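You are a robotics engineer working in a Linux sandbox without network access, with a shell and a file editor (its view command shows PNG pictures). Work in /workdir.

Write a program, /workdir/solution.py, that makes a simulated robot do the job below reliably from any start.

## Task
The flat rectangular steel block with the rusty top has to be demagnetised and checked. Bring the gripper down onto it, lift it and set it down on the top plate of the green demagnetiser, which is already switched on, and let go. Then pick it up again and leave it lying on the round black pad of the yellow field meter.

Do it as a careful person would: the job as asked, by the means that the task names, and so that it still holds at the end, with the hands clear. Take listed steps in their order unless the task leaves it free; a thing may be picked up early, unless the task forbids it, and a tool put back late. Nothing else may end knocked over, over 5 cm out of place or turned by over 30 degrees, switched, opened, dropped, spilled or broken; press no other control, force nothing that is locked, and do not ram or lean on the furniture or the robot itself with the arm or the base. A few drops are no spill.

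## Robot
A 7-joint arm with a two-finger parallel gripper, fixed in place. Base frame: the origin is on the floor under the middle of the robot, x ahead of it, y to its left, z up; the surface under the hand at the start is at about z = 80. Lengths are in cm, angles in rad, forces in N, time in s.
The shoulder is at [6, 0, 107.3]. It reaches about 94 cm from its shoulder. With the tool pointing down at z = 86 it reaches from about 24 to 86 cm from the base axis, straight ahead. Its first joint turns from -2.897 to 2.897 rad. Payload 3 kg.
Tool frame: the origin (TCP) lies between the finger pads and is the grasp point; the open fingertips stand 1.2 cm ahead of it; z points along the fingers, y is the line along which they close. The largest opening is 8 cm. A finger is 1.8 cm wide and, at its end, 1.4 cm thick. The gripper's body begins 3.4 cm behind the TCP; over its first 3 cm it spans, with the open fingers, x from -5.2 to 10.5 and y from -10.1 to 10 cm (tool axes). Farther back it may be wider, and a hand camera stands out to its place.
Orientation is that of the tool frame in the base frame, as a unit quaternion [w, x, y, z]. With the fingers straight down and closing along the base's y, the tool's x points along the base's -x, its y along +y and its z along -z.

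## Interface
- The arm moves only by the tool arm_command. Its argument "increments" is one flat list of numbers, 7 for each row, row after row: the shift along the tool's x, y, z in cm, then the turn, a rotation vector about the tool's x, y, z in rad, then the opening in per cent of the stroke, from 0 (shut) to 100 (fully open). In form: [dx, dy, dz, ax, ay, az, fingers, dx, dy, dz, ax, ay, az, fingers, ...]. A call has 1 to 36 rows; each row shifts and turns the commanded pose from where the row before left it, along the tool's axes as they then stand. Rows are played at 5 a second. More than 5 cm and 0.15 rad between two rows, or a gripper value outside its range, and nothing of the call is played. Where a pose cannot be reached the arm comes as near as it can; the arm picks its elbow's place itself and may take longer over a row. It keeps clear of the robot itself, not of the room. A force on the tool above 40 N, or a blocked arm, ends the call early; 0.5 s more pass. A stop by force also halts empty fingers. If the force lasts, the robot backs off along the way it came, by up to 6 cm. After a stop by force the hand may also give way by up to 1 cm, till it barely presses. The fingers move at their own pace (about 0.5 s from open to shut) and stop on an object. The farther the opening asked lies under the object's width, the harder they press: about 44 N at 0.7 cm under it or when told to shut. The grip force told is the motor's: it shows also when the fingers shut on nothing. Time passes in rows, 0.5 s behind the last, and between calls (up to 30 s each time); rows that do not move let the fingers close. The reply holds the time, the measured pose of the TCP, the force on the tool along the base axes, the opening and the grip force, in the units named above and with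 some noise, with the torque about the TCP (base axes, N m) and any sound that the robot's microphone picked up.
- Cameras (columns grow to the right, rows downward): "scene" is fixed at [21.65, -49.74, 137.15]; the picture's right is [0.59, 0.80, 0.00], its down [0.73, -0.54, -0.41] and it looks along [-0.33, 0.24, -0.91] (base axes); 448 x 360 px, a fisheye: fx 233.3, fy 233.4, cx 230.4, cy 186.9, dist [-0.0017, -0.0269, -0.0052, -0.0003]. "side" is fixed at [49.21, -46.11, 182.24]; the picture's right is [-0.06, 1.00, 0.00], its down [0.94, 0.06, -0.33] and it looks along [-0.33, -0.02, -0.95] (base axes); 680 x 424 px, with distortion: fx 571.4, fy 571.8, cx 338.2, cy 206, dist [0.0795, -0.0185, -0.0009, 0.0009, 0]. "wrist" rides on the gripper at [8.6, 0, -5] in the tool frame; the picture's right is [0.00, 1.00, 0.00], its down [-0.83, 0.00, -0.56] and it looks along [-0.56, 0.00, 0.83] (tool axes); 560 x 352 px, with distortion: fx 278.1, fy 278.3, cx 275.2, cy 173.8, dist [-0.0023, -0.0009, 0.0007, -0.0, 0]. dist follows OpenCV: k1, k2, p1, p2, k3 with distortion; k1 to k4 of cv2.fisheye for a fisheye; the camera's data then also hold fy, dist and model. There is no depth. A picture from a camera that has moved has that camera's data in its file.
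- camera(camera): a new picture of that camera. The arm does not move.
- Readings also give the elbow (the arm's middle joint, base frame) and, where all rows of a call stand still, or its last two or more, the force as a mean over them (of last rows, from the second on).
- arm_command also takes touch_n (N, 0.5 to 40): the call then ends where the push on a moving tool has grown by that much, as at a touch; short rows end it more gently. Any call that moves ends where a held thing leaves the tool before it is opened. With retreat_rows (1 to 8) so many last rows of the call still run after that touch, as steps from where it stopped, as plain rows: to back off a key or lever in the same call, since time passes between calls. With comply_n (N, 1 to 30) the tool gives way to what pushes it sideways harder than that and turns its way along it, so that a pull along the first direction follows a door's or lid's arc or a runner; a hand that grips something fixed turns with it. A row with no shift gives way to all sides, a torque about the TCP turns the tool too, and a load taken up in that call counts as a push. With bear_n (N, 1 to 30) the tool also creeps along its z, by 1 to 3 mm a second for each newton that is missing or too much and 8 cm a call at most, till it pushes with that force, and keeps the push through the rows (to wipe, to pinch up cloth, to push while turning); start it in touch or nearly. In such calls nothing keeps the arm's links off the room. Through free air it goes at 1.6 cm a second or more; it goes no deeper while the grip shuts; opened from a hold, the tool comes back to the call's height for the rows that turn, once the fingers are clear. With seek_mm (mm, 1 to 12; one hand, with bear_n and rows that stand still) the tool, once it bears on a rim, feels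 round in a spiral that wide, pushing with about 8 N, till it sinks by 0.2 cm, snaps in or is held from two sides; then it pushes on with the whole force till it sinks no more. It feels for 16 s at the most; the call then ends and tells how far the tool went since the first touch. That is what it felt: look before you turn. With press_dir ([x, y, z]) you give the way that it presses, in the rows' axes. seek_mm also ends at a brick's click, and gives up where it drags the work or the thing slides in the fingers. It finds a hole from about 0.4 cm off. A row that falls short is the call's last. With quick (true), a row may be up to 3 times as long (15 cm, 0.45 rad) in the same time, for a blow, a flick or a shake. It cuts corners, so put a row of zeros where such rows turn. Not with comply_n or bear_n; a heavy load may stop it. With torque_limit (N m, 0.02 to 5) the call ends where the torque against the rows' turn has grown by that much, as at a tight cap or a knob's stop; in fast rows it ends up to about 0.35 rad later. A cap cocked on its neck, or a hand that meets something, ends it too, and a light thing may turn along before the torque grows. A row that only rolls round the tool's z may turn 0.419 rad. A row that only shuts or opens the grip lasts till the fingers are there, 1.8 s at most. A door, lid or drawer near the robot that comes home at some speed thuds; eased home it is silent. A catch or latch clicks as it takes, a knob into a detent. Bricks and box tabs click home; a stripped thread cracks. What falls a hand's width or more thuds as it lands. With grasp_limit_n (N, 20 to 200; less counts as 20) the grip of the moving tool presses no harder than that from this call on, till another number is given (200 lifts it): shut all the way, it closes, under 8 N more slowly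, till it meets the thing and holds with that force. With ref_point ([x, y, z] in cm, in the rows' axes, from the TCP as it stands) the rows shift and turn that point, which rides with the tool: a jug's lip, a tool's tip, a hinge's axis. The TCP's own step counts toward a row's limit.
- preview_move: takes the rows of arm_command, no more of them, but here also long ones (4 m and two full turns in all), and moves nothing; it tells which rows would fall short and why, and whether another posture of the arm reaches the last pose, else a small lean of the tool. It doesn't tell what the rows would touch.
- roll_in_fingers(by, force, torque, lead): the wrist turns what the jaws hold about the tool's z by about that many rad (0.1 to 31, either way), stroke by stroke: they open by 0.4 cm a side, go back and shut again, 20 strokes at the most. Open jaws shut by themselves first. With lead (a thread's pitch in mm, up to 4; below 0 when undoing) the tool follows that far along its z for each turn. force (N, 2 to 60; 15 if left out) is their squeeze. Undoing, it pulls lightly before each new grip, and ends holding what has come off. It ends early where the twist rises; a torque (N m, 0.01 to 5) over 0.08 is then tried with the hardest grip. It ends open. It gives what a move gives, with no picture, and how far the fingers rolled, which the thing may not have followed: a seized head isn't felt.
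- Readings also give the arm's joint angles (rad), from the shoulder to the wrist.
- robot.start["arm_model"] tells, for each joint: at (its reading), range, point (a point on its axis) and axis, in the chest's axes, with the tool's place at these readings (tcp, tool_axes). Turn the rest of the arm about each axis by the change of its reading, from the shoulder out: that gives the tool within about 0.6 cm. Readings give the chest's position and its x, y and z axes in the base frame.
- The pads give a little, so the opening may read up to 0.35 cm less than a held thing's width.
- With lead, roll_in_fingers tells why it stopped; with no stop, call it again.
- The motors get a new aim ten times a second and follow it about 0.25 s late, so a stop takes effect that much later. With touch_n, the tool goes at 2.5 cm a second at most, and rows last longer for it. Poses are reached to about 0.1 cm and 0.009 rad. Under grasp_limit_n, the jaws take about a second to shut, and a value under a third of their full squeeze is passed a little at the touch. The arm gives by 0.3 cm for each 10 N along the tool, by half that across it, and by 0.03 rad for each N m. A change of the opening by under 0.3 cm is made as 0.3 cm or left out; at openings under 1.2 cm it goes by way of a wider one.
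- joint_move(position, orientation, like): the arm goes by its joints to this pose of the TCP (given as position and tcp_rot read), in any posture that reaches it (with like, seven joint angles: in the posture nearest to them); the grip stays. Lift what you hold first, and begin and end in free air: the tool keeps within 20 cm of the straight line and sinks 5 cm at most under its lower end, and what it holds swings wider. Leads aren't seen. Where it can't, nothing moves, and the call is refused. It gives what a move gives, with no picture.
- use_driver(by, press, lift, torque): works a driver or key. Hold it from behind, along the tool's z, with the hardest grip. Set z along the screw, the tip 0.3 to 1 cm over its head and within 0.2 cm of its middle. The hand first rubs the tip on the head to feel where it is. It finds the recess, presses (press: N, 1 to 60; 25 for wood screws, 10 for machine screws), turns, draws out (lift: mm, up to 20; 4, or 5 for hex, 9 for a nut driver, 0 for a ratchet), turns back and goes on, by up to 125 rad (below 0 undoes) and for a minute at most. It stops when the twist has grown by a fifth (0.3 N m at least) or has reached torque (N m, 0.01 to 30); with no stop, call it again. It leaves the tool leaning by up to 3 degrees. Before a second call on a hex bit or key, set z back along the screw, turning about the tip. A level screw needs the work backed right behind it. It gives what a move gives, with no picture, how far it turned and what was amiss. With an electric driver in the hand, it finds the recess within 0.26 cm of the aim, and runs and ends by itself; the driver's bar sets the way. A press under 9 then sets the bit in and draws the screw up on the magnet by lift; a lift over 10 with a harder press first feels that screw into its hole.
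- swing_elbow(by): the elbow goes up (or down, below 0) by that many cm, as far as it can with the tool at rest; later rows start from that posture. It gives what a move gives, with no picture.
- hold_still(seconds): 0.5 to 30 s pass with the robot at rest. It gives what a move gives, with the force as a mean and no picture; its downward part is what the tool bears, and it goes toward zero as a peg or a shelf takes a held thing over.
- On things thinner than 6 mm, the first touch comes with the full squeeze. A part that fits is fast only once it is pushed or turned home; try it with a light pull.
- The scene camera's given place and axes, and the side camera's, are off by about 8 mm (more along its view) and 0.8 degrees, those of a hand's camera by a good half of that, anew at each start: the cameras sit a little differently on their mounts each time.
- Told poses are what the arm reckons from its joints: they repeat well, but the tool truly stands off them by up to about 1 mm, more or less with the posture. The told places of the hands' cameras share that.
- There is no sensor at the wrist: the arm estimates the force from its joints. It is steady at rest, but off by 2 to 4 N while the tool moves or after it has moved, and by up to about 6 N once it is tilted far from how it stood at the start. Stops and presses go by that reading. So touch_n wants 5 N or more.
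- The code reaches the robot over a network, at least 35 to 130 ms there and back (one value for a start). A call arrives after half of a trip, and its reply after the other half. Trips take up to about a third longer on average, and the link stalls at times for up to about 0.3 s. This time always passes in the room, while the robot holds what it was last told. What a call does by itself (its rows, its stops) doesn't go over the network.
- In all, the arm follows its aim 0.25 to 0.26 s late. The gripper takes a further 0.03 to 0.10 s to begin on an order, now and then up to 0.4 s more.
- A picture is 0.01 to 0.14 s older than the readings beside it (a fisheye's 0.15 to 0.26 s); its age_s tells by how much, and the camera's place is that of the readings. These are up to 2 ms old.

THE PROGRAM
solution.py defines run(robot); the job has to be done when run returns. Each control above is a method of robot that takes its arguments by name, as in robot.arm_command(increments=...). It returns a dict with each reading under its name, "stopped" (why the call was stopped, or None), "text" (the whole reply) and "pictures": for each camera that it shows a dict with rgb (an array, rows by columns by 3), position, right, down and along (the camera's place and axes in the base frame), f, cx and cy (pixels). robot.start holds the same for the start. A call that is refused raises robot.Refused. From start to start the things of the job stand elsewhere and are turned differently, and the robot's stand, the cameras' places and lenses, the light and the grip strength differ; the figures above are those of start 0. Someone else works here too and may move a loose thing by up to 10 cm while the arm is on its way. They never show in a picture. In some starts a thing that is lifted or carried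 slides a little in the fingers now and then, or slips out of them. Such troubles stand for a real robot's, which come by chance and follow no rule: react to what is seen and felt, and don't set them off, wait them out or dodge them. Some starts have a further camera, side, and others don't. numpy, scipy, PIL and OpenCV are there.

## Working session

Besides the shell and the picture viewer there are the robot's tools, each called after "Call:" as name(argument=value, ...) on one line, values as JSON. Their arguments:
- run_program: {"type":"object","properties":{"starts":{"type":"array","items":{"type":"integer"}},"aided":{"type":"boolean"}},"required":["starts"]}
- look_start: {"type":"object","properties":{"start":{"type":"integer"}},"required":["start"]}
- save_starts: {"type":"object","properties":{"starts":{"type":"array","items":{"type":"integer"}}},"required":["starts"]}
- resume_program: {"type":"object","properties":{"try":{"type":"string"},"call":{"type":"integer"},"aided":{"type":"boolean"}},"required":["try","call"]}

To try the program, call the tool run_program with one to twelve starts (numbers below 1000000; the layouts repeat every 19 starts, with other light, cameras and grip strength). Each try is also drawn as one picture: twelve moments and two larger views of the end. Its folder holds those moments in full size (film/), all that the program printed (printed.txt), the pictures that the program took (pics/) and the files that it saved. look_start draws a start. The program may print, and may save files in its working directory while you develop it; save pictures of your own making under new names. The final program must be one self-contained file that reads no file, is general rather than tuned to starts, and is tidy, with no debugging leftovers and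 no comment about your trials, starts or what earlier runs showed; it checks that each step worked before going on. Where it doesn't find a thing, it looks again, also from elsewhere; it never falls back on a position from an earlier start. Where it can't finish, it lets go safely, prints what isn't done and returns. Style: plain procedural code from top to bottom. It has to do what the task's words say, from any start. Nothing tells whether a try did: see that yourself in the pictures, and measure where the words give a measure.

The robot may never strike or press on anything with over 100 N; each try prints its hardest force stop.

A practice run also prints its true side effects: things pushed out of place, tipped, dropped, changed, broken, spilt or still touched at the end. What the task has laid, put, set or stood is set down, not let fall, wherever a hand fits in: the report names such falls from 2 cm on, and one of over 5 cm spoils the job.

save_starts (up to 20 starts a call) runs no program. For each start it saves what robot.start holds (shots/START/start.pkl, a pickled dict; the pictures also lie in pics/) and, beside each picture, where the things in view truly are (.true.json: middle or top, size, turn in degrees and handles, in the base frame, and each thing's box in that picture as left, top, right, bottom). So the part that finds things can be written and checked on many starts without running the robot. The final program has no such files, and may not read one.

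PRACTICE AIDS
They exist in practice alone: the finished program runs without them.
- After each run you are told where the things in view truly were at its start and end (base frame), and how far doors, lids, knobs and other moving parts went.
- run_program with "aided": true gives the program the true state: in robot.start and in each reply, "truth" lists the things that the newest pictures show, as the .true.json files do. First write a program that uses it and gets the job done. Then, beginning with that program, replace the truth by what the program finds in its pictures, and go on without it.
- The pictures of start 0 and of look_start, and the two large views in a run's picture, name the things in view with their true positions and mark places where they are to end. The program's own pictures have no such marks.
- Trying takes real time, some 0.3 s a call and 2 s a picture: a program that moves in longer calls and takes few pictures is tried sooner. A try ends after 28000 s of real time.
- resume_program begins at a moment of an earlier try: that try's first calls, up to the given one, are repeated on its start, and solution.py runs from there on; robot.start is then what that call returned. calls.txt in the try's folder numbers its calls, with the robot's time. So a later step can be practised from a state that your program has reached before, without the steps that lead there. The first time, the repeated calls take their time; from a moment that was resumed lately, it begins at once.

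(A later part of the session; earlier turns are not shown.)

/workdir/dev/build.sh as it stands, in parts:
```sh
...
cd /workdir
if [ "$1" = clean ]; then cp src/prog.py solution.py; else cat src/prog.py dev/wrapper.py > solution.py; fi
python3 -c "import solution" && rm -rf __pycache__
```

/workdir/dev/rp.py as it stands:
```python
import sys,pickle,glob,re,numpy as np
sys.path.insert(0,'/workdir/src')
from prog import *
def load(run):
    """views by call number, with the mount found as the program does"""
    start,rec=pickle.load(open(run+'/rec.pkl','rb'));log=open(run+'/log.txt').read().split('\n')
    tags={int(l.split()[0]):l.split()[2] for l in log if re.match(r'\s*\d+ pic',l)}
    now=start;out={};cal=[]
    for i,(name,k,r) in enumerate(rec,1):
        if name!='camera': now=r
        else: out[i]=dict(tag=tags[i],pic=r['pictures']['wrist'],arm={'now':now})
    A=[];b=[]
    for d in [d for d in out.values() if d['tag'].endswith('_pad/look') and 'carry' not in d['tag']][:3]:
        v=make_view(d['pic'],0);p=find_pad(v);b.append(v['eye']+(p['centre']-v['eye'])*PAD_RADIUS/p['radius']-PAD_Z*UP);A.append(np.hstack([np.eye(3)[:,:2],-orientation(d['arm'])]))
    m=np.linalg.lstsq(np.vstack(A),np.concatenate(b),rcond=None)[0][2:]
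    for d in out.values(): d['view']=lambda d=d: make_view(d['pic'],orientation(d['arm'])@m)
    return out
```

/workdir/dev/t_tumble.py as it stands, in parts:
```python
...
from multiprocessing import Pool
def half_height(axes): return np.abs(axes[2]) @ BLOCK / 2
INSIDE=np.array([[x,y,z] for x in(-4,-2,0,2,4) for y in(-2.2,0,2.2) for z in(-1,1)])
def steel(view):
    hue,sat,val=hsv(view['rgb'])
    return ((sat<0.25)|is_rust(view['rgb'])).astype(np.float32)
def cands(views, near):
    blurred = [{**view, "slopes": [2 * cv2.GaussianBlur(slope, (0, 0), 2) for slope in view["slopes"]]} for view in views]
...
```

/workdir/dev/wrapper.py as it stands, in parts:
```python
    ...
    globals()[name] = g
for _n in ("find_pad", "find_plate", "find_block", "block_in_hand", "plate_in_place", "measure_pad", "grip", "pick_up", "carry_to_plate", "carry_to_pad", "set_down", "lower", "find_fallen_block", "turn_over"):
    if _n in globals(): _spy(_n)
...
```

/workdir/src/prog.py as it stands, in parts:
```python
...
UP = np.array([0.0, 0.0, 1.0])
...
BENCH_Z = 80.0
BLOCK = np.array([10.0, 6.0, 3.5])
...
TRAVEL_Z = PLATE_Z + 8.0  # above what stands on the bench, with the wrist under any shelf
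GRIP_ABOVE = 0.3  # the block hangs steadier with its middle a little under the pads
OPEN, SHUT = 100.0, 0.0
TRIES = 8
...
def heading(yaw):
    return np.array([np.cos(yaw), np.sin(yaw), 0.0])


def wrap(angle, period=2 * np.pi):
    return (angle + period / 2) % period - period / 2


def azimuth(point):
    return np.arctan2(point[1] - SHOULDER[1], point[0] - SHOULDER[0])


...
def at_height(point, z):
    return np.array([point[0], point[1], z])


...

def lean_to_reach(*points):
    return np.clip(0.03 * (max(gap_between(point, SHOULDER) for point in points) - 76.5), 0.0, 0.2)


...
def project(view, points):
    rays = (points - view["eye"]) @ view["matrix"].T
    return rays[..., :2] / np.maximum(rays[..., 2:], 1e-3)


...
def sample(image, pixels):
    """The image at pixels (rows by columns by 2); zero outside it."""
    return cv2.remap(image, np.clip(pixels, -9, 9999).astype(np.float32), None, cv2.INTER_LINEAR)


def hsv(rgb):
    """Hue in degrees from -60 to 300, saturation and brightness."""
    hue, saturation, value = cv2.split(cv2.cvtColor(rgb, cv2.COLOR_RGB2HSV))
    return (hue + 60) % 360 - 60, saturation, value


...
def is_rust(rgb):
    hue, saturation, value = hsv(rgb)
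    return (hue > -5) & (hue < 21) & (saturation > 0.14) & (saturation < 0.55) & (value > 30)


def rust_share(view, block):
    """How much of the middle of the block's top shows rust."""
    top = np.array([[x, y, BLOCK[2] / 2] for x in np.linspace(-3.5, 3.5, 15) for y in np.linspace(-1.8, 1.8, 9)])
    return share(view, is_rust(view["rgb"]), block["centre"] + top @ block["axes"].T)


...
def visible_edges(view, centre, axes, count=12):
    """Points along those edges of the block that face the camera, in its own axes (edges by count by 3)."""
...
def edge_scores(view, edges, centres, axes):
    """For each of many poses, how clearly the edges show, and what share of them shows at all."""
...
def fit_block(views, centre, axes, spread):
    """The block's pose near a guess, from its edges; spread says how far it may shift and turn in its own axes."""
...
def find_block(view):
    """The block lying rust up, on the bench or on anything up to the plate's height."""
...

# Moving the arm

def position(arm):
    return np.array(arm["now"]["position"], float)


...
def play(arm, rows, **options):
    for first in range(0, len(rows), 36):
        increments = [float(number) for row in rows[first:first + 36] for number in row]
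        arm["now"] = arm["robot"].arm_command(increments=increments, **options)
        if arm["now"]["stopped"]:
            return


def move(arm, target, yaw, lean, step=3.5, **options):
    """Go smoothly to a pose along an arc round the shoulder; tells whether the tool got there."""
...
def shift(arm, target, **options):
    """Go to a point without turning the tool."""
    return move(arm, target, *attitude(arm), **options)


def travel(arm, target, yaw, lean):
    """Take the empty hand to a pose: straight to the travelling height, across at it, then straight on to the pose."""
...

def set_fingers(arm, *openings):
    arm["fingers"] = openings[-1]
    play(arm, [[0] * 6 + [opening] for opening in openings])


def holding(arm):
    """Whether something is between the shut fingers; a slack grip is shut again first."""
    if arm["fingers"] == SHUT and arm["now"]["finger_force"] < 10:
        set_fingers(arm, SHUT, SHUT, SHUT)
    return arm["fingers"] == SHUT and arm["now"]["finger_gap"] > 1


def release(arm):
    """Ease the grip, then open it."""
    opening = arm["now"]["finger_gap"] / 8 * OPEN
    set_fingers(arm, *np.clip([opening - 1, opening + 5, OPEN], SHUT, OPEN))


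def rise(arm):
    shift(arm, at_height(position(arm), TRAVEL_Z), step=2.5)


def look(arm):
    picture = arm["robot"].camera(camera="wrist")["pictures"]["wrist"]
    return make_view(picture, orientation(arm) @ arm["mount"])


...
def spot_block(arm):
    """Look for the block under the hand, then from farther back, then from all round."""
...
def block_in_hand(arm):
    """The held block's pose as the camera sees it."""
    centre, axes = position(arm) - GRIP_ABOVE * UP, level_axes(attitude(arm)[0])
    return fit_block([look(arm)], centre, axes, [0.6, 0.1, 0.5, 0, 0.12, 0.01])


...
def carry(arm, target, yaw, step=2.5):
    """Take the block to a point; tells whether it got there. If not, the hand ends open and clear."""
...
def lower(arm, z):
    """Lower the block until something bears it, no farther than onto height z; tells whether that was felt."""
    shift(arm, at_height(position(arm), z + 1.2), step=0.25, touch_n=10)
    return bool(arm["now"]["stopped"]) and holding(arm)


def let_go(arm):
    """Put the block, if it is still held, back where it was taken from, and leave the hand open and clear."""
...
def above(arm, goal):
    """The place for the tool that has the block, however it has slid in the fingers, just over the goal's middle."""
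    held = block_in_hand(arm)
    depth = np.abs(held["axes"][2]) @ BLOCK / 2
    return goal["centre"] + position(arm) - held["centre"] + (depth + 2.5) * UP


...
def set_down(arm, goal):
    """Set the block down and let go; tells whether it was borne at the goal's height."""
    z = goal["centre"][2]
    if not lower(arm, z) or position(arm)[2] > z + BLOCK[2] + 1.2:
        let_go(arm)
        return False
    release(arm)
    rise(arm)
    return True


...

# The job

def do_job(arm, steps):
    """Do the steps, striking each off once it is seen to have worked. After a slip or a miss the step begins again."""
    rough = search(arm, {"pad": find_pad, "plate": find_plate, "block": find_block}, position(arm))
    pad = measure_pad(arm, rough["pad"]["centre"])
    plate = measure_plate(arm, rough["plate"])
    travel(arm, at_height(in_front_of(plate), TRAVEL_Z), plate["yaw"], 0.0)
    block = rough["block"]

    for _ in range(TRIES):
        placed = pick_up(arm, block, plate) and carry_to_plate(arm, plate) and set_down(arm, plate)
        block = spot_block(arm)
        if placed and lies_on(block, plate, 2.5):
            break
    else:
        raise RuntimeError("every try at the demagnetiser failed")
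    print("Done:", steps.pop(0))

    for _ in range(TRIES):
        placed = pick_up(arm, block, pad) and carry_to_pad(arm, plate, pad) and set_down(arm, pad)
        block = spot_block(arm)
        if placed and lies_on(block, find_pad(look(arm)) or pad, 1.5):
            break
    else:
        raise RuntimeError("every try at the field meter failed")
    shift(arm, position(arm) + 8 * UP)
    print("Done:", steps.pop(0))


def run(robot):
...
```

```bash
cd /workdir; cp src/prog.py dev/prog_v3.py; python3 - <<'E'
s=open('src/prog.py').read()
def rep(a,b):
    global s
    assert s.count(a)==1,(s.count(a),a)
    s=s.replace(a,b)

rep('''def lean_to_reach(*points):''','''def half_height(axes):
    """How far the block, turned so, reaches below its middle."""
    return np.abs(axes[2]) @ BLOCK / 2


def lean_to_reach(*points):''')

rep('''# Moving the arm
''','''def is_steel(view, centres, axes):
    """For each of many places of the block, whether it would cover nothing but steel and rust there."""
    inside = np.array([[x, y, z] for x in (-4, -2, 0, 2, 4) for y in (-2.2, 0, 2.2) for z in (-1, 1)])
    return sample(view["steel"], project(view, centres[:, None] + inside @ axes.T)).mean(axis=1) > 0.7


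def find_tumbled_block(views, near):
    """The block resting on the bench near a point in whatever pose, from several views; its z is the rusty face's."""
    rough = [{**view, "slopes": [2 * cv2.GaussianBlur(slope, (0, 0), 2) for slope in view["slopes"]],
              "steel": np.float32((hsv(view["rgb"])[1] < 0.25) | is_rust(view["rgb"]))} for view in views]
    span = np.arange(-15, 15, 0.6)
    grid = at_height(near, BENCH_Z) + [[x, y, 0] for x in span for y in span]
    guesses = []
    for pitch, roll in [(0, 90)] + [(pitch, 0) for pitch in range(-72, 91, 18)]:
        for yaw in np.arange(0, 180, 7.5):
            axes = Rotation.from_euler("ZYX", [yaw, pitch, roll], degrees=True).as_matrix()
            centres = grid + half_height(axes) * UP
            scores = sum(edge_scores(view, visible_edges(view, centres.mean(axis=0), axes, 6), centres, axes[None])[0]
                         * is_steel(view, centres, axes) for view in rough)
            guesses.append((scores.max(), centres[scores.argmax()], axes))
    guesses.sort(key=lambda guess: -guess[0])
    fits = [fit_block(views, centre, axes, [0.5, 0.5, 0.5, 0.08, 0.12, 0.08]) for _, centre, axes in guesses[:25]]
    fits = [fit for fit in fits if fit["shown"] > 0.7 and sum(is_steel(view, fit["centre"][None], fit["axes"]) for view in rough) > 1]
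    if not fits:
        return None
    block = max(fits, key=lambda fit: fit["score"])
    facing, view = max((((view["eye"] - block["centre"]) @ block["axes"][:, 2], view) for view in views), key=lambda pair: abs(pair[0]))
    block["axes"] = block["axes"] * [1, np.sign(facing), np.sign(facing)]
    if rust_share(view, block) < 0.2:
        block["axes"] = block["axes"] * [1, -1, -1]
    return block


# Moving the arm
''')

rep('''def set_fingers(arm, *openings):
    arm["fingers"] = openings[-1]
    play(arm, [[0] * 6 + [opening] for opening in openings])
''','''def set_fingers(arm, *openings, **options):
    arm["fingers"] = openings[-1]
    play(arm, [[0] * 6 + [opening] for opening in openings], **options)
''')

rep('''    return bool(arm["now"]["stopped"]) and holding(arm)
''','''    return bool(arm["now"]["stopped"]) and holding(arm)
''')

rep('''    held = block_in_hand(arm)
    depth = np.abs(held["axes"][2]) @ BLOCK / 2
    return goal["centre"] + position(arm) - held["centre"] + (depth + 2.5) * UP
''','''    held = block_in_hand(arm)
    return goal["centre"] + position(arm) - held["centre"] + (half_height(held["axes"]) + 2.5) * UP
''')

rep('''    z = goal["centre"][2]
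    if not lower(arm, z) or position(arm)[2] > z + BLOCK[2] + 1.2:
''','''    z = goal["centre"][2]
    borne = lower(arm, z)
    if borne and position(arm)[2] > z + BLOCK[2]:  # it hangs askew: a light push swings it level between the pads
        shift(arm, at_height(position(arm), z + BLOCK[2] - 0.5), step=0.25, touch_n=20)
    if not borne or position(arm)[2] > z + BLOCK[2] + 1.2:
''')

rep('''# The job
''','''# Righting a block that has slipped out and tumbled

def survey(arm, near):
    """Look at the bench round a point from three sides for the block in any pose."""
    for back in (5.0, 12.0):
        stand, views = at_height(near - back * heading(azimuth(near)), TRAVEL_Z), []
        for turn in (-0.8, 0.0, 0.8):
            travel(arm, stand, azimuth(near) + turn, lean_to_reach(stand))
            views.append(look(arm))
        block = find_tumbled_block(views, stand)
        if block:
            return block
    return None


def tip_over(arm, foot, yaw, begin):
    """Swing the block, held 2 cm from its end and standing at the angle begin, over its foot until it lies along yaw."""
    for angle, lean in np.radians([(55, 25), (90, -10), (120, -40), (150, -25), (172, 0)]):
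        if angle > begin and holding(arm):
            edge = foot + np.sign(angle - np.pi / 2) * BLOCK[2] / 2 * heading(yaw)
            along = (BLOCK[0] - 2) * (np.sin(angle) * UP - np.cos(angle) * heading(yaw))
            thick = np.sign(np.pi / 2 - angle) * BLOCK[2] / 2 * (np.cos(angle) * UP + np.sin(angle) * heading(yaw))
            move(arm, edge + along + thick, yaw, lean, step=0.5, touch_n=30)


def set_right(arm, block, place):
    """Take the tumbled block to a free place on the bench and tip it there so that the rust comes up."""
    axes = block["axes"]
    on_side, on_end = abs(axes[2, 1]) > 0.7, abs(axes[2, 0]) > 0.7
    across = axes[:, 2 if on_side else 1]
    yaw = azimuth(block["centre"]) + wrap(np.arctan2(-across[0], across[1]) - azimuth(block["centre"]), np.pi)
    if on_end and axes[:, 2] @ heading(yaw) > 0:
        yaw += np.pi
    point, lean = block["centre"] + max(half_height(axes) - 2, GRIP_ABOVE) * UP, lean_to_reach(block["centre"])
    travel(arm, at_height(point, TRAVEL_Z), yaw, lean)
    move(arm, point, yaw, lean, step=0.7, touch_n=8)
    if position(arm)[2] < point[2] + 1.4:
        set_fingers(arm, SHUT, SHUT, SHUT)
        arm["taken_from"] = (position(arm), yaw, lean)
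    new_yaw = azimuth(place) + np.pi / 2
    foot = at_height(place - 3 * heading(new_yaw), BENCH_Z)
    start = foot if on_end or on_side else foot - (BLOCK[0] + BLOCK[2]) / 2 * heading(new_yaw)
    if not (holding(arm) and carry(arm, at_height(position(arm), TRAVEL_Z), yaw, step=1.5)
            and carry(arm, at_height(start, TRAVEL_Z), new_yaw) and lower(arm, BENCH_Z)):
        let_go(arm)
        return
    if on_side:
        away = -np.sign(axes[:, 2] @ heading(yaw + np.pi / 2)) * heading(new_yaw + np.pi / 2)
        release(arm)
        shift(arm, position(arm) + 1.5 * UP, step=0.7)
        shift(arm, position(arm) + 6 * away, step=0.4, touch_n=20)
    elif on_end:
        tip_over(arm, foot, new_yaw, np.pi / 2)
    elif axes[2, 2] < 0:
        release(arm)
        move(arm, at_height(start - 3 * heading(new_yaw), BENCH_Z + BLOCK[2] / 2), new_yaw, 0.0, step=0.7, touch_n=8)
        set_fingers(arm, *7 * [SHUT], grasp_limit_n=20)
        tip_over(arm, foot, new_yaw, 0.0)
    release(arm)
    set_fingers(arm, OPEN, grasp_limit_n=200)
    rise(arm)


def regain_block(arm, place):
    """The block after it has left the hand, lying rust up; it is righted at the free place if need be."""
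    for _ in range(TRIES):
        here = position(arm)
        block = find_block(look(arm))
        if block and block["shown"] > 0.8:
            return block
        block = survey(arm, here)
        if not block:
            return spot_block(arm)
        if block["axes"][2, 2] > 0.8:
            return block
        set_right(arm, block, place)
    raise RuntimeError("the block could not be laid rust up again")


# The job
''')
rep('''    block = rough["block"]

''','''    block = rough["block"]
    first_place = block["centre"]

''')
s=s.replace('''set_down(arm, plate)
        block = spot_block(arm)''','''set_down(arm, plate)
        block = regain_block(arm, first_place)''').replace('''set_down(arm, pad)
        block = spot_block(arm)''','''set_down(arm, pad)
        block = regain_block(arm, first_place)''')
open('src/prog.py','w').write(s)
w=open('dev/wrapper.py').read()
w=w.replace('"find_fallen_block", "turn_over"','"find_tumbled_block", "set_right", "tip_over"')
open('dev/wrapper.py','w').write(w)
E
export OMP_NUM_THREADS=1 OPENBLAS_NUM_THREADS=1; cat > dev/t_tumble2.py <<'E'
import sys;sys.path.insert(0,'/workdir/dev')
from rp import *
import time
from multiprocessing import Pool
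def one(run):
    L=load(run);I=list(L)[-5:];V=[L[i]['view']() for i in I]
    t0=time.time();b=find_tumbled_block([V[k] for k in (0,2,3)],position(L[I[2]]['arm']));t=time.time()-t0
    F=[find_block(v) for v in V]
    return '%s %.0fs %s | %s'%(run[-3:],t,b and (b['centre'].round(1).tolist(),'n',b['axes'][:,2].round(2).tolist(),'%.2f/%.2f'%(b['score'],b['shown'])),' '.join('-' if f is None else '%s%.2f'%(f['centre'].round(0).tolist(),f['shown']) for f in F))
if __name__=='__main__':
    with Pool(2) as P: print('\n'.join(P.map(one,sorted(glob.glob('/workdir/runs/011_*')),1)))
E
python3 dev/t_tumble2.py
```

```text
122 30s ([70.9, -9.5, 81.6], 'n', [-0.01, -0.02, 1.0], '0.59/0.85') | [71.0, -10.0, 82.0]0.87 [71.0, -10.0, 82.0]0.77 [71.0, -10.0, 82.0]0.91 [71.0, -10.0, 82.0]0.92 [71.0, -10.0, 82.0]0.95
125 31s ([72.5, 0.2, 81.9], 'n', [-0.02, -0.0, 1.0], '0.68/0.93') | [72.0, 0.0, 82.0]0.93 [73.0, 0.0, 82.0]0.92 [72.0, 0.0, 82.0]0.95 [73.0, 0.0, 82.0]0.97 [72.0, 0.0, 82.0]0.93
128 24s ([64.4, -3.5, 81.9], 'n', [0.02, -0.04, -1.0], '0.65/0.91') | - - - - -
129 24s ([69.1, -6.0, 83.1], 'n', [0.09, -1.0, 0.01], '0.59/0.85') | - - - - -
130 24s ([59.4, -12.4, 81.8], 'n', [0.04, -0.01, -1.0], '0.49/0.73') | - - - - -
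132 24s ([63.6, 0.1, 81.8], 'n', [0.0, -0.01, -1.0], '0.62/0.89') | - - - - -
133 23s ([-1.7, -69.6, 84.2], 'n', [0.05, 0.27, 0.96], '0.53/0.78') | [-2.0, -68.0, 86.0]0.78 [-2.0, -69.0, 85.0]0.91 [-2.0, -70.0, 85.0]0.87 [-2.0, -70.0, 85.0]0.91 [-2.0, -67.0, 87.0]0.79
134 23s ([67.5, -2.0, 85.1], 'n', [-1.0, -0.0, 0.01], '0.69/0.93') | [63.0, -2.0, 86.0]0.70 - - - [61.0, -2.0, 90.0]0.64
135 24s ([57.6, -7.5, 81.9], 'n', [0.01, -0.03, -1.0], '0.67/0.92') | - - - - -
138 24s ([64.9, -3.2, 85.0], 'n', [-0.98, -0.2, -0.01], '0.66/0.91') | [60.0, -6.0, 89.0]0.59 [64.0, -5.0, 82.0]0.65 [64.0, -3.0, 83.0]0.61 - [59.0, -4.0, 89.0]0.72
139 25s ([60.8, -0.3, 81.8], 'n', [-0.01, -0.01, -1.0], '0.63/0.90') | - - - - -
141 26s ([76.5, -8.1, 85.0], 'n', [-0.97, -0.23, 0.0], '0.72/0.98') | [75.0, -8.0, 85.0]0.62 [77.0, -9.0, 82.0]0.59 - [76.0, -8.0, 85.0]0.70 [69.0, -9.0, 89.0]0.57
```

```bash
cd /workdir && wc -l src/prog.py && sed -n 1,330p src/prog.py
```

```text
780 src/prog.py
"""Set the rusty steel block on the demagnetiser, let go, then lay it on the field meter's pad.

Everything is found with the wrist camera. Lengths are in cm, angles in rad, forces in N.
"""
import cv2
import numpy as np
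from scipy import ndimage
from scipy.optimize import least_squares
from scipy.spatial.transform import Rotation

UP = np.array([0.0, 0.0, 1.0])
SHOULDER = np.array([6.0, 0.0, 0.0])  # the foot of the first joint's axis
BENCH_Z = 80.0
BLOCK = np.array([10.0, 6.0, 3.5])
PLATE_Z = BENCH_Z + 8.5
STRIP = np.array([13.8, 6.0])  # the brown strip across the demagnetiser's plate
PAD_Z = BENCH_Z + 4.2
PAD_RADIUS = 4.64
CARRY_Z = PLATE_Z + 5.0
TRAVEL_Z = PLATE_Z + 8.0  # above what stands on the bench, with the wrist under any shelf
GRIP_ABOVE = 0.3  # the block hangs steadier with its middle a little under the pads
OPEN, SHUT = 100.0, 0.0
TRIES = 8


# Geometry

def heading(yaw):
    return np.array([np.cos(yaw), np.sin(yaw), 0.0])


def wrap(angle, period=2 * np.pi):
    return (angle + period / 2) % period - period / 2


def azimuth(point):
    return np.arctan2(point[1] - SHOULDER[1], point[0] - SHOULDER[0])


def gap_between(a, b):
    """The level distance between two points."""
    return np.linalg.norm((a - b)[:2])


def at_height(point, z):
    return np.array([point[0], point[1], z])


def level_axes(yaw):
    return Rotation.from_euler("z", yaw).as_matrix()


def tool_axes(yaw, lean):
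    """Fingers down and closing across the heading, their tips leaning along it."""
    return Rotation.from_euler("ZY", [yaw, np.pi - lean]).as_matrix()


def half_height(axes):
    """How far the block, turned so, reaches below its middle."""
    return np.abs(axes[2]) @ BLOCK / 2


def lean_to_reach(*points):
    return np.clip(0.03 * (max(gap_between(point, SHOULDER) for point in points) - 76.5), 0.0, 0.2)


# Pictures

def make_view(picture, shift):
    """A picture freed of distortion and colour cast, with its camera moved by shift."""
    lens = np.array([[picture["f"], 0, picture["cx"]], [0, picture.get("fy", picture["f"]), picture["cy"]], [0, 0, 1]])
    rgb = cv2.undistort(np.ascontiguousarray(picture["rgb"]), lens, np.array(picture.get("dist", np.zeros(5)), float))
    rgb = cv2.GaussianBlur(rgb.astype(np.float32), (0, 0), 0.8) + 1
    top = rgb.max(axis=2)
    grey = (rgb.min(axis=2) > 0.75 * top) & (top > 50) & (top < 245)
    if grey.sum() > 1000:
        rgb /= np.median(rgb[grey] / rgb[grey].mean(axis=1, keepdims=True), axis=0)
    tone = np.log(rgb + 20)
    return {"rgb": rgb,
            "slopes": [cv2.Sobel(tone, cv2.CV_32F, dx, 1 - dx) / 8 for dx in (1, 0)],
            "matrix": lens @ np.array([picture["right"], picture["down"], picture["along"]], float),
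            "eye": np.array(picture["position"], float) + shift}


def project(view, points):
    rays = (points - view["eye"]) @ view["matrix"].T
    return rays[..., :2] / np.maximum(rays[..., 2:], 1e-3)


def on_plane(view, pixels, z):
    rays = np.concatenate([pixels, np.ones(pixels.shape[:-1] + (1,))], axis=-1) @ np.linalg.inv(view["matrix"]).T
    return view["eye"] + rays * (z - view["eye"][2]) / np.minimum(rays[..., 2:], -1e-3)


def sample(image, pixels):
    """The image at pixels (rows by columns by 2); zero outside it."""
    return cv2.remap(image, np.clip(pixels, -9, 9999).astype(np.float32), None, cv2.INTER_LINEAR)


def hsv(rgb):
    """Hue in degrees from -60 to 300, saturation and brightness."""
    hue, saturation, value = cv2.split(cv2.cvtColor(rgb, cv2.COLOR_RGB2HSV))
    return (hue + 60) % 360 - 60, saturation, value


def rectangle(points, z):
    """The smallest rectangle round points of a level plane; its yaw is that of the long side."""
    (x, y), (a, b), turn = cv2.minAreaRect(points[:, :2].astype(np.float32))
    return {"centre": np.array([x, y, z]), "size": np.array([max(a, b), min(a, b)]),
            "yaw": np.radians(turn if a >= b else turn + 90)}


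def blobs(view, mask, z, least):
    """The mask's connected parts of at least so many pixels, measured as if they lay at height z."""
    count, labels, stats, _ = cv2.connectedComponentsWithStats(mask.astype(np.uint8))
    found = []
    for i in range(1, count):
        if stats[i, cv2.CC_STAT_AREA] >= least:
            part = labels == i
            pixels = np.argwhere(part)[:, ::-1].astype(float)
            found.append({"mask": part, **rectangle(on_plane(view, pixels, z), z)})
    return found


def share(view, mask, points):
    """The share of the visible points that fall on the mask."""
    pixels = project(view, points)[None]
    seen = sample(np.ones(mask.shape, np.float32), pixels).sum()
    return sample(mask.astype(np.float32), pixels).sum() / max(seen, 0.25 * len(points))


def crossings(image, region):
    """Where the image crosses zero inside the region, to a fraction of a pixel."""
    points = []
    for dx, dy in ((1, 0), (0, 1)):
        a, b = image[:image.shape[0] - dy, :image.shape[1] - dx], image[dy:, dx:]
        rows, cols = np.nonzero((a * b < 0) & region[dy:, dx:])
        part = a[rows, cols] / (a[rows, cols] - b[rows, cols])
        points.append(np.stack([cols + dx * part, rows + dy * part], axis=1))
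    return np.concatenate(points)


# Finding the things

def off_circle(circle, points):
    return np.linalg.norm(points - circle[:2], axis=1) - circle[2]


def rim_cover(rim, circle):
    """The share of a circle (x, y, radius) that the rim points run along."""
    spokes = rim[np.abs(off_circle(circle, rim)) < 0.15] - circle[:2]
    return len(np.unique(np.floor(np.arctan2(spokes[:, 1], spokes[:, 0]) * 18 / np.pi))) / 36


def find_pad(view):
    """The black disc in the yellow case: its centre, its apparent radius and how much of its rim shows."""
    hue, saturation, value = hsv(view["rgb"])
    yellow = (hue > 36) & (hue < 68) & (saturation > 0.25) & (value > 40)
    dark = (value < 0.75 * ndimage.maximum_filter(value * yellow, 13)) & (saturation < 0.45)
    yellowness = view["rgb"][..., :2].mean(axis=2) - view["rgb"][..., 2]
    border = ndimage.binary_dilation(yellow, iterations=3) & ndimage.binary_dilation(dark, iterations=4)
    rim = on_plane(view, crossings(2 * yellowness - ndimage.maximum_filter(yellowness, 9), border), PAD_Z)[:, :2]
    if len(rim) < 40:
        return None
    # Pairs of rim points propose circles of about the pad's size through both.
    random = np.random.default_rng(0)
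    a, b = rim[random.integers(len(rim), size=(2, 20000))]
    radii = PAD_RADIUS * random.uniform(0.88, 1.12, size=(len(a), 1))
    half = np.linalg.norm(b - a, axis=1, keepdims=True) / 2 + 1e-6
    normals = (b - a)[:, ::-1] * [1, -1] / (2 * half)
    circles = np.hstack([(a + b) / 2 + normals * np.sqrt(np.maximum(radii ** 2 - half ** 2, 0)), radii])
    circles = circles[((half > 0.3 * radii) & (half < radii))[:, 0]][:2000]
    if len(circles) == 0:
        return None
    circle = max(circles, key=lambda circle: rim_cover(rim, circle))
    rim = rim[np.abs(off_circle(circle, rim)) < 0.5]
    circle = least_squares(off_circle, circle, args=(rim,), loss="cauchy", f_scale=0.1).x
    centre, radius, cover = at_height(circle, PAD_Z), circle[2], rim_cover(rim, circle)
    ring = np.array([heading(turn) for turn in np.linspace(0, 2 * np.pi, 60)])
    if (abs(radius / PAD_RADIUS - 1) < 0.15 and cover > 0.35 and share(view, yellow, centre + 0.8 * radius * ring) < 0.1
            and share(view, yellow, centre + 1.1 * radius * ring) > 0.3):
        return {"centre": centre, "radius": radius, "cover": cover}
    return None


def brown_mask(view):
    hue, saturation, value = hsv(view["rgb"])
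    return ndimage.binary_opening((hue > 25) & (hue < 60) & (saturation > 0.5) & (value > 25), iterations=2)


def find_plate(view):
    """The plate, told by the brown strip between steel flanks over a green front; its yaw points away from the robot."""
    hue, saturation, _ = hsv(view["rgb"])
    green = (hue > 120) & (hue < 185) & (saturation > 0.25)
    steps = np.linspace(-1, 1, 20)[:, None]
    for strip in blobs(view, brown_mask(view), PLATE_Z - 0.2, 100):
        if np.any(np.abs(strip["size"] / STRIP - 1) > 0.25):
            continue
        centre = at_height(strip["centre"], PLATE_Z)
        yaw = azimuth(centre) + wrap(strip["yaw"] - azimuth(centre), np.pi)
        out, across = heading(yaw), heading(yaw + np.pi / 2)
        flanks = np.concatenate([centre + 5 * steps * out + side * across for side in (-5.5, 5.5)])
        front = np.concatenate([centre - 7.6 * out + 8 * steps * across - drop * UP for drop in (0.5, 1.5, 6)])
        if share(view, saturation < 0.3, flanks) > 0.6 and share(view, green, front) > 0.25:
            return {"centre": centre, "yaw": yaw}
    return None


def plate_in_place(view, plate):
    """Whether the near end of the strip, all that shows past the held block, is where it was."""
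    brown = brown_mask(view)
    out, across = heading(plate["yaw"]), heading(plate["yaw"] + np.pi / 2)
    line = plate["centre"] + np.linspace(-2.2, 2.2, 20)[:, None] * across
    return share(view, brown, line - 5.3 * out) > 0.7 and share(view, brown, line - 8.8 * out) < 0.3


def is_rust(rgb):
    hue, saturation, value = hsv(rgb)
    return (hue > -5) & (hue < 21) & (saturation > 0.14) & (saturation < 0.55) & (value > 30)


def rust_share(view, block):
    """How much of the middle of the block's top shows rust."""
    top = np.array([[x, y, BLOCK[2] / 2] for x in np.linspace(-3.5, 3.5, 15) for y in np.linspace(-1.8, 1.8, 9)])
    return share(view, is_rust(view["rgb"]), block["centre"] + top @ block["axes"].T)


def rust_patches(view, z):
    """The patches of rust, of about the size of the block's, in the picture laid onto the level plane at z."""
    span = np.arange(-70, 70, 0.25)
    points = np.stack(np.broadcast_arrays(view["eye"][0] + span, view["eye"][1] + span[:, None], z), axis=-1)
    rgb = sample(view["rgb"], project(view, points))
    rust, hue = is_rust(rgb), hsv(rgb)[0]
    joined = cv2.morphologyEx(rust.astype(np.uint8), cv2.MORPH_CLOSE, cv2.getStructuringElement(cv2.MORPH_ELLIPSE, (7, 7)))
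    joined = cv2.morphologyEx(joined, cv2.MORPH_OPEN, np.ones((3, 3), np.uint8))
    _, labels, stats, _ = cv2.connectedComponentsWithStats(joined)
    patches = []
    for i in np.nonzero((stats[:, cv2.CC_STAT_AREA] > 150) & (stats[:, cv2.CC_STAT_AREA] < 900))[0]:
        part = labels == i
        patch = rectangle(points[part], z)
        if np.all(patch["size"] < BLOCK[:2]) and np.median(hue[part & rust]) < 18:
            patches.append(patch)
    return patches


def visible_edges(view, centre, axes, count=12):
    """Points along those edges of the block that face the camera, in its own axes (edges by count by 3)."""
    eye, half = (view["eye"] - centre) @ axes, BLOCK / 2 - 0.05
    edges = []
    for along, a, b in ((0, 1, 2), (1, 2, 0), (2, 0, 1)):
        for side_a, side_b in ((-1, -1), (-1, 1), (1, -1), (1, 1)):
            if side_a * eye[a] > half[a] + 0.5 or side_b * eye[b] > half[b] + 0.5:
                points = np.zeros((count, 3))
                points[:, along] = np.linspace(-0.9, 0.9, count) * half[along]
                points[:, a], points[:, b] = side_a * half[a], side_b * half[b]
                edges.append(points)
    return np.array(edges)


def edge_scores(view, edges, centres, axes):
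    """For each of many poses, how clearly the edges show, and what share of them shows at all."""
    shape = (len(centres), len(edges), 2, edges.shape[1] // 2)
    pixels = project(view, centres[:, None] + edges.reshape(-1, 3) @ axes.transpose(0, 2, 1))
    slope_x, slope_y = (sample(slope, pixels).reshape(*shape, 3).mean(axis=3) for slope in view["slopes"])
    pixels = pixels.reshape(*shape, 2)
    line = pixels[:, :, -1, -1] - pixels[:, :, 0, 0]
    length = np.linalg.norm(line, axis=-1) + 1e-6
    line = (line / length[..., None])[:, :, None, None]
    across = np.linalg.norm(slope_x * line[..., 1] - slope_y * line[..., 0], axis=-1)
    along = np.linalg.norm(slope_x * line[..., 0] + slope_y * line[..., 1], axis=-1)
    strength = np.maximum(across - along, 0)
    weight = np.sqrt(length.mean(axis=0))
    weight /= weight.sum()
    return (strength / (strength + 0.04)).mean(axis=2) @ weight, (strength > 0.016).mean(axis=2) @ weight


def fit_block(views, centre, axes, spread):
    """The block's pose near a guess, from its edges; spread says how far it may shift and turn in its own axes."""
    random = np.random.default_rng(0)
    edges = [visible_edges(view, centre, axes) for view in views]
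    best = np.zeros((1, 6))
    for count, width in zip([5000] + 8 * [600], 0.68 ** np.arange(9)):
        draws = np.concatenate([best, best[random.integers(len(best), size=count)] + width * random.normal(size=(count, 6))])
        moves = draws * spread
        centres = centre + moves[:, :3] @ axes.T
        turned = axes @ Rotation.from_rotvec(moves[:, 3:]).as_matrix()
        scores, shown = np.mean([edge_scores(*seen, centres, turned) for seen in zip(views, edges)], axis=0)
        order = np.argsort(0.002 * (draws ** 2).sum(axis=1) - scores)[:25]
        best = draws[order]
    i = order[0]
    return {"centre": centres[i], "axes": turned[i], "yaw": np.arctan2(turned[i][1, 0], turned[i][0, 0]),
            "score": scores[i], "shown": shown[i]}


def find_block(view):
    """The block lying rust up, on the bench or on anything up to the plate's height."""
    found = []
    for top in np.linspace(BENCH_Z, PLATE_Z, 7) + BLOCK[2]:
        for patch in rust_patches(view, top):
            block = fit_block([view], patch["centre"] - BLOCK[2] / 2 * UP, level_axes(patch["yaw"]), [0.6, 0.35, 0, 0, 0, 0.06])
            if block["shown"] > 0.55 and rust_share(view, block) > 0.33 and gap_between(block["centre"], SHOULDER) < 90:
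                found.append(block)
    return max(found, key=lambda block: block["score"], default=None)


def is_steel(view, centres, axes):
    """For each of many places of the block, whether it would cover nothing but steel and rust there."""
    inside = np.array([[x, y, z] for x in (-4, -2, 0, 2, 4) for y in (-2.2, 0, 2.2) for z in (-1, 1)])
    return sample(view["steel"], project(view, centres[:, None] + inside @ axes.T)).mean(axis=1) > 0.7


def find_tumbled_block(views, near):
    """The block resting on the bench near a point in whatever pose, from several views; its z is the rusty face's."""
    rough = [{**view, "slopes": [2 * cv2.GaussianBlur(slope, (0, 0), 2) for slope in view["slopes"]],
              "steel": np.float32((hsv(view["rgb"])[1] < 0.25) | is_rust(view["rgb"]))} for view in views]
    span = np.arange(-15, 15, 0.6)
    grid = at_height(near, BENCH_Z) + [[x, y, 0] for x in span for y in span]
    guesses = []
    for pitch, roll in [(0, 90)] + [(pitch, 0) for pitch in range(-72, 91, 18)]:
        for yaw in np.arange(0, 180, 7.5):
            axes = Rotation.from_euler("ZYX", [yaw, pitch, roll], degrees=True).as_matrix()
            centres = grid + half_height(axes) * UP
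            scores = sum(edge_scores(view, visible_edges(view, centres.mean(axis=0), axes, 6), centres, axes[None])[0]
                         * is_steel(view, centres, axes) for view in rough)
            guesses.append((scores.max(), centres[scores.argmax()], axes))
    guesses.sort(key=lambda guess: -guess[0])
    fits = [fit_block(views, centre, axes, [0.5, 0.5, 0.5, 0.08, 0.12, 0.08]) for _, centre, axes in guesses[:25]]
    fits = [fit for fit in fits if fit["shown"] > 0.7 and sum(is_steel(view, fit["centre"][None], fit["axes"]) for view in rough) > 1]
    if not fits:
        return None
```

```bash
cd /workdir && ls dev runs | head -120 && cat dev/fix_drop.py dev/wrapper.py dev/build.sh dev/sum.sh
```

```text
dev:
a.png
build.sh
cal.pkl
collect.py
data.py
dbg_fp.py
dbg_pad.py
dbg_pad2.py
feat.pkl
fix_drop.py
m0.png
m1.png
m2.png
m3.png
m4.png
m5.png
mont.py
o_blk.txt
o_pad.txt
pm.py
probe1.py
prog_v1.py
prog_v2.py
prog_v3.py
rm.py
rp.py
sum.sh
t_all.py
t_blk.py
t_expo.py
t_expo2.py
t_feat.py
t_held.py
t_held2.py
t_held3.py
t_pad.py
t_pad2.py
t_plate.py
t_rad.py
t_size.py
t_stress.py
t_tumble.py
t_tumble2.py
truth.py
tumble.pkl
v1.py
vision.py
wrapper.py
x_pivot.py

runs:
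002_start3
003_start10
003_start3
003_start4
003_start5
004_start5
005_start19
005_start20
005_start21
005_start22
005_start25
005_start27
005_start31
005_start32
005_start34
005_start36
007_start114
007_start120
007_start126
007_start127
008_start115
008_start116
008_start117
008_start118
008_start119
008_start121
008_start122
008_start123
009_start124
009_start125
009_start127
009_start128
009_start129
009_start130
009_start131
009_start132
009_start133
009_start31
010_start132
010_start134
010_start135
010_start136
010_start137
010_start138
010_start139
010_start140
010_start141
010_start142
010_start143
010_start31
011_start122
011_start125
011_start128
011_start129
011_start130
011_start132
011_start133
011_start134
011_start135
011_start138
011_start139
011_start141
012_start141
013_start138


# practice fixture: open the fingers on the way off the plate, then record views
_carry_to_pad = carry_to_pad
_STATE = {"dropped": False}
def carry_to_pad(arm, plate, pad):
    if _STATE["dropped"]:
        return _carry_to_pad(arm, plate, pad)
    _STATE["dropped"] = True
    seed = int(abs(arm["robot"].start["position"][0] * 100))
    dist = 6.0 + 9.0 * np.random.default_rng(seed).random()
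    d = -heading(plate["yaw"]) @ orientation(arm)
    steps = [0.4, 1.2, 2.0]
    rest = dist - 1.0 - sum(steps)
    n = int(np.ceil(rest / 2.4)); steps += [rest / n] * n
    rows = [[*(s * d), 0, 0, 0, SHUT] for s in steps] + [[*(2.4 * d), 0, 0, 0, OPEN]] * 2
    arm["fingers"] = OPEN
    play(arm, rows)
    print("drop at", round(dist, 1), position(arm))
    rise(arm)
    if COLLECT:
        for back, turn in ((20, 0), (12, 0), (16, 0.8), (16, -0.8), (26, 0)):
            travel(arm, at_height(plate["centre"] - back * heading(plate["yaw"]), TRAVEL_Z), plate["yaw"] + turn, 0.0)
            look(arm)
        raise RuntimeError("collected")
    return False


import pickle as _pickle, inspect as _inspect
_LOG = []
_REC = []
def _fmt(x):
    if isinstance(x, dict): return {k: _fmt(v) for k, v in x.items() if k in ("centre", "yaw", "score", "shown", "cover", "size")}
    if isinstance(x, (np.ndarray, float, np.floating)): return np.round(x, 2).tolist()
    return x
def _spy(name):
    f = globals()[name]
    def g(*a, **k):
        r = f(*a, **k)
        extra = ''
        if isinstance(r, dict) and 'axes' in r: extra = ' up %s' % np.round(r['axes'][2], 2).tolist()
        _LOG.append('      %s -> %s%s' % (name, _fmt(r), extra)); return r
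    globals()[name] = g
for _n in ("find_pad", "find_plate", "find_block", "block_in_hand", "plate_in_place", "measure_pad", "grip", "pick_up", "carry_to_plate", "carry_to_pad", "set_down", "lower", "find_tumbled_block", "set_right", "tip_over"):
    if _n in globals(): _spy(_n)
class _Proxy:
    def __init__(s, robot): s.r = robot; s.start = robot.start; s.Refused = robot.Refused; s.n = 0
    def __getattr__(s, name):
        def call(**k):
            r = getattr(s.r, name)(**k); s.n += 1; _REC.append((name, k, r))
            who = '/'.join(f.function for f in _inspect.stack(0)[1:6][::-1] if f.function not in ('g', 'play', 'run', 'do_job', '<module>'))
            if name == 'camera': _LOG.append('%3d pic %s' % (s.n, who))
            else: _LOG.append('%3d t%.0f %s %s F%s gap %.2f/%.0f %s %s' % (s.n, r['time_s'], who, r['position'], np.round(r['force']).tolist(), r['finger_gap'], r['finger_force'], (r['stopped'] or '')[:70], r.get('sound', '') or ''))
            if name == 'camera' and r.get('truth'):
                t = r['truth']; t = t['things'] if isinstance(t, dict) else t
                for b in t:
                    if b['name'] == 'flat steel block': _LOG.append('      TRUE %s yaw %.2f tilt %s' % (b['centre'], np.radians(b['yaw']), b['tilt']))
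            return r
        return call
_run = run
def run(robot):
    try: _run(_Proxy(robot))
    finally:
        open('log.txt', 'w').write('\n'.join(_LOG) + '\n'); _pickle.dump((robot.start, _REC), open('rec.pkl', 'wb'))
#!/bin/bash
cd /workdir
if [ "$1" = clean ]; then cp src/prog.py solution.py; else cat src/prog.py dev/wrapper.py > solution.py; fi
python3 -c "import solution" && rm -rf __pycache__
#!/bin/bash
# short digest of the dev logs of a batch
for d in /workdir/runs/$1_start*; do echo "== $(basename $d)"; grep -n "stopped\|-> False\|None" $d/log.txt | grep -v "find_pad -> None\|find_plate -> None\|lower/shift/move.*force on the tool changed" | cut -c1-170 | head -${2:-8}; done
```

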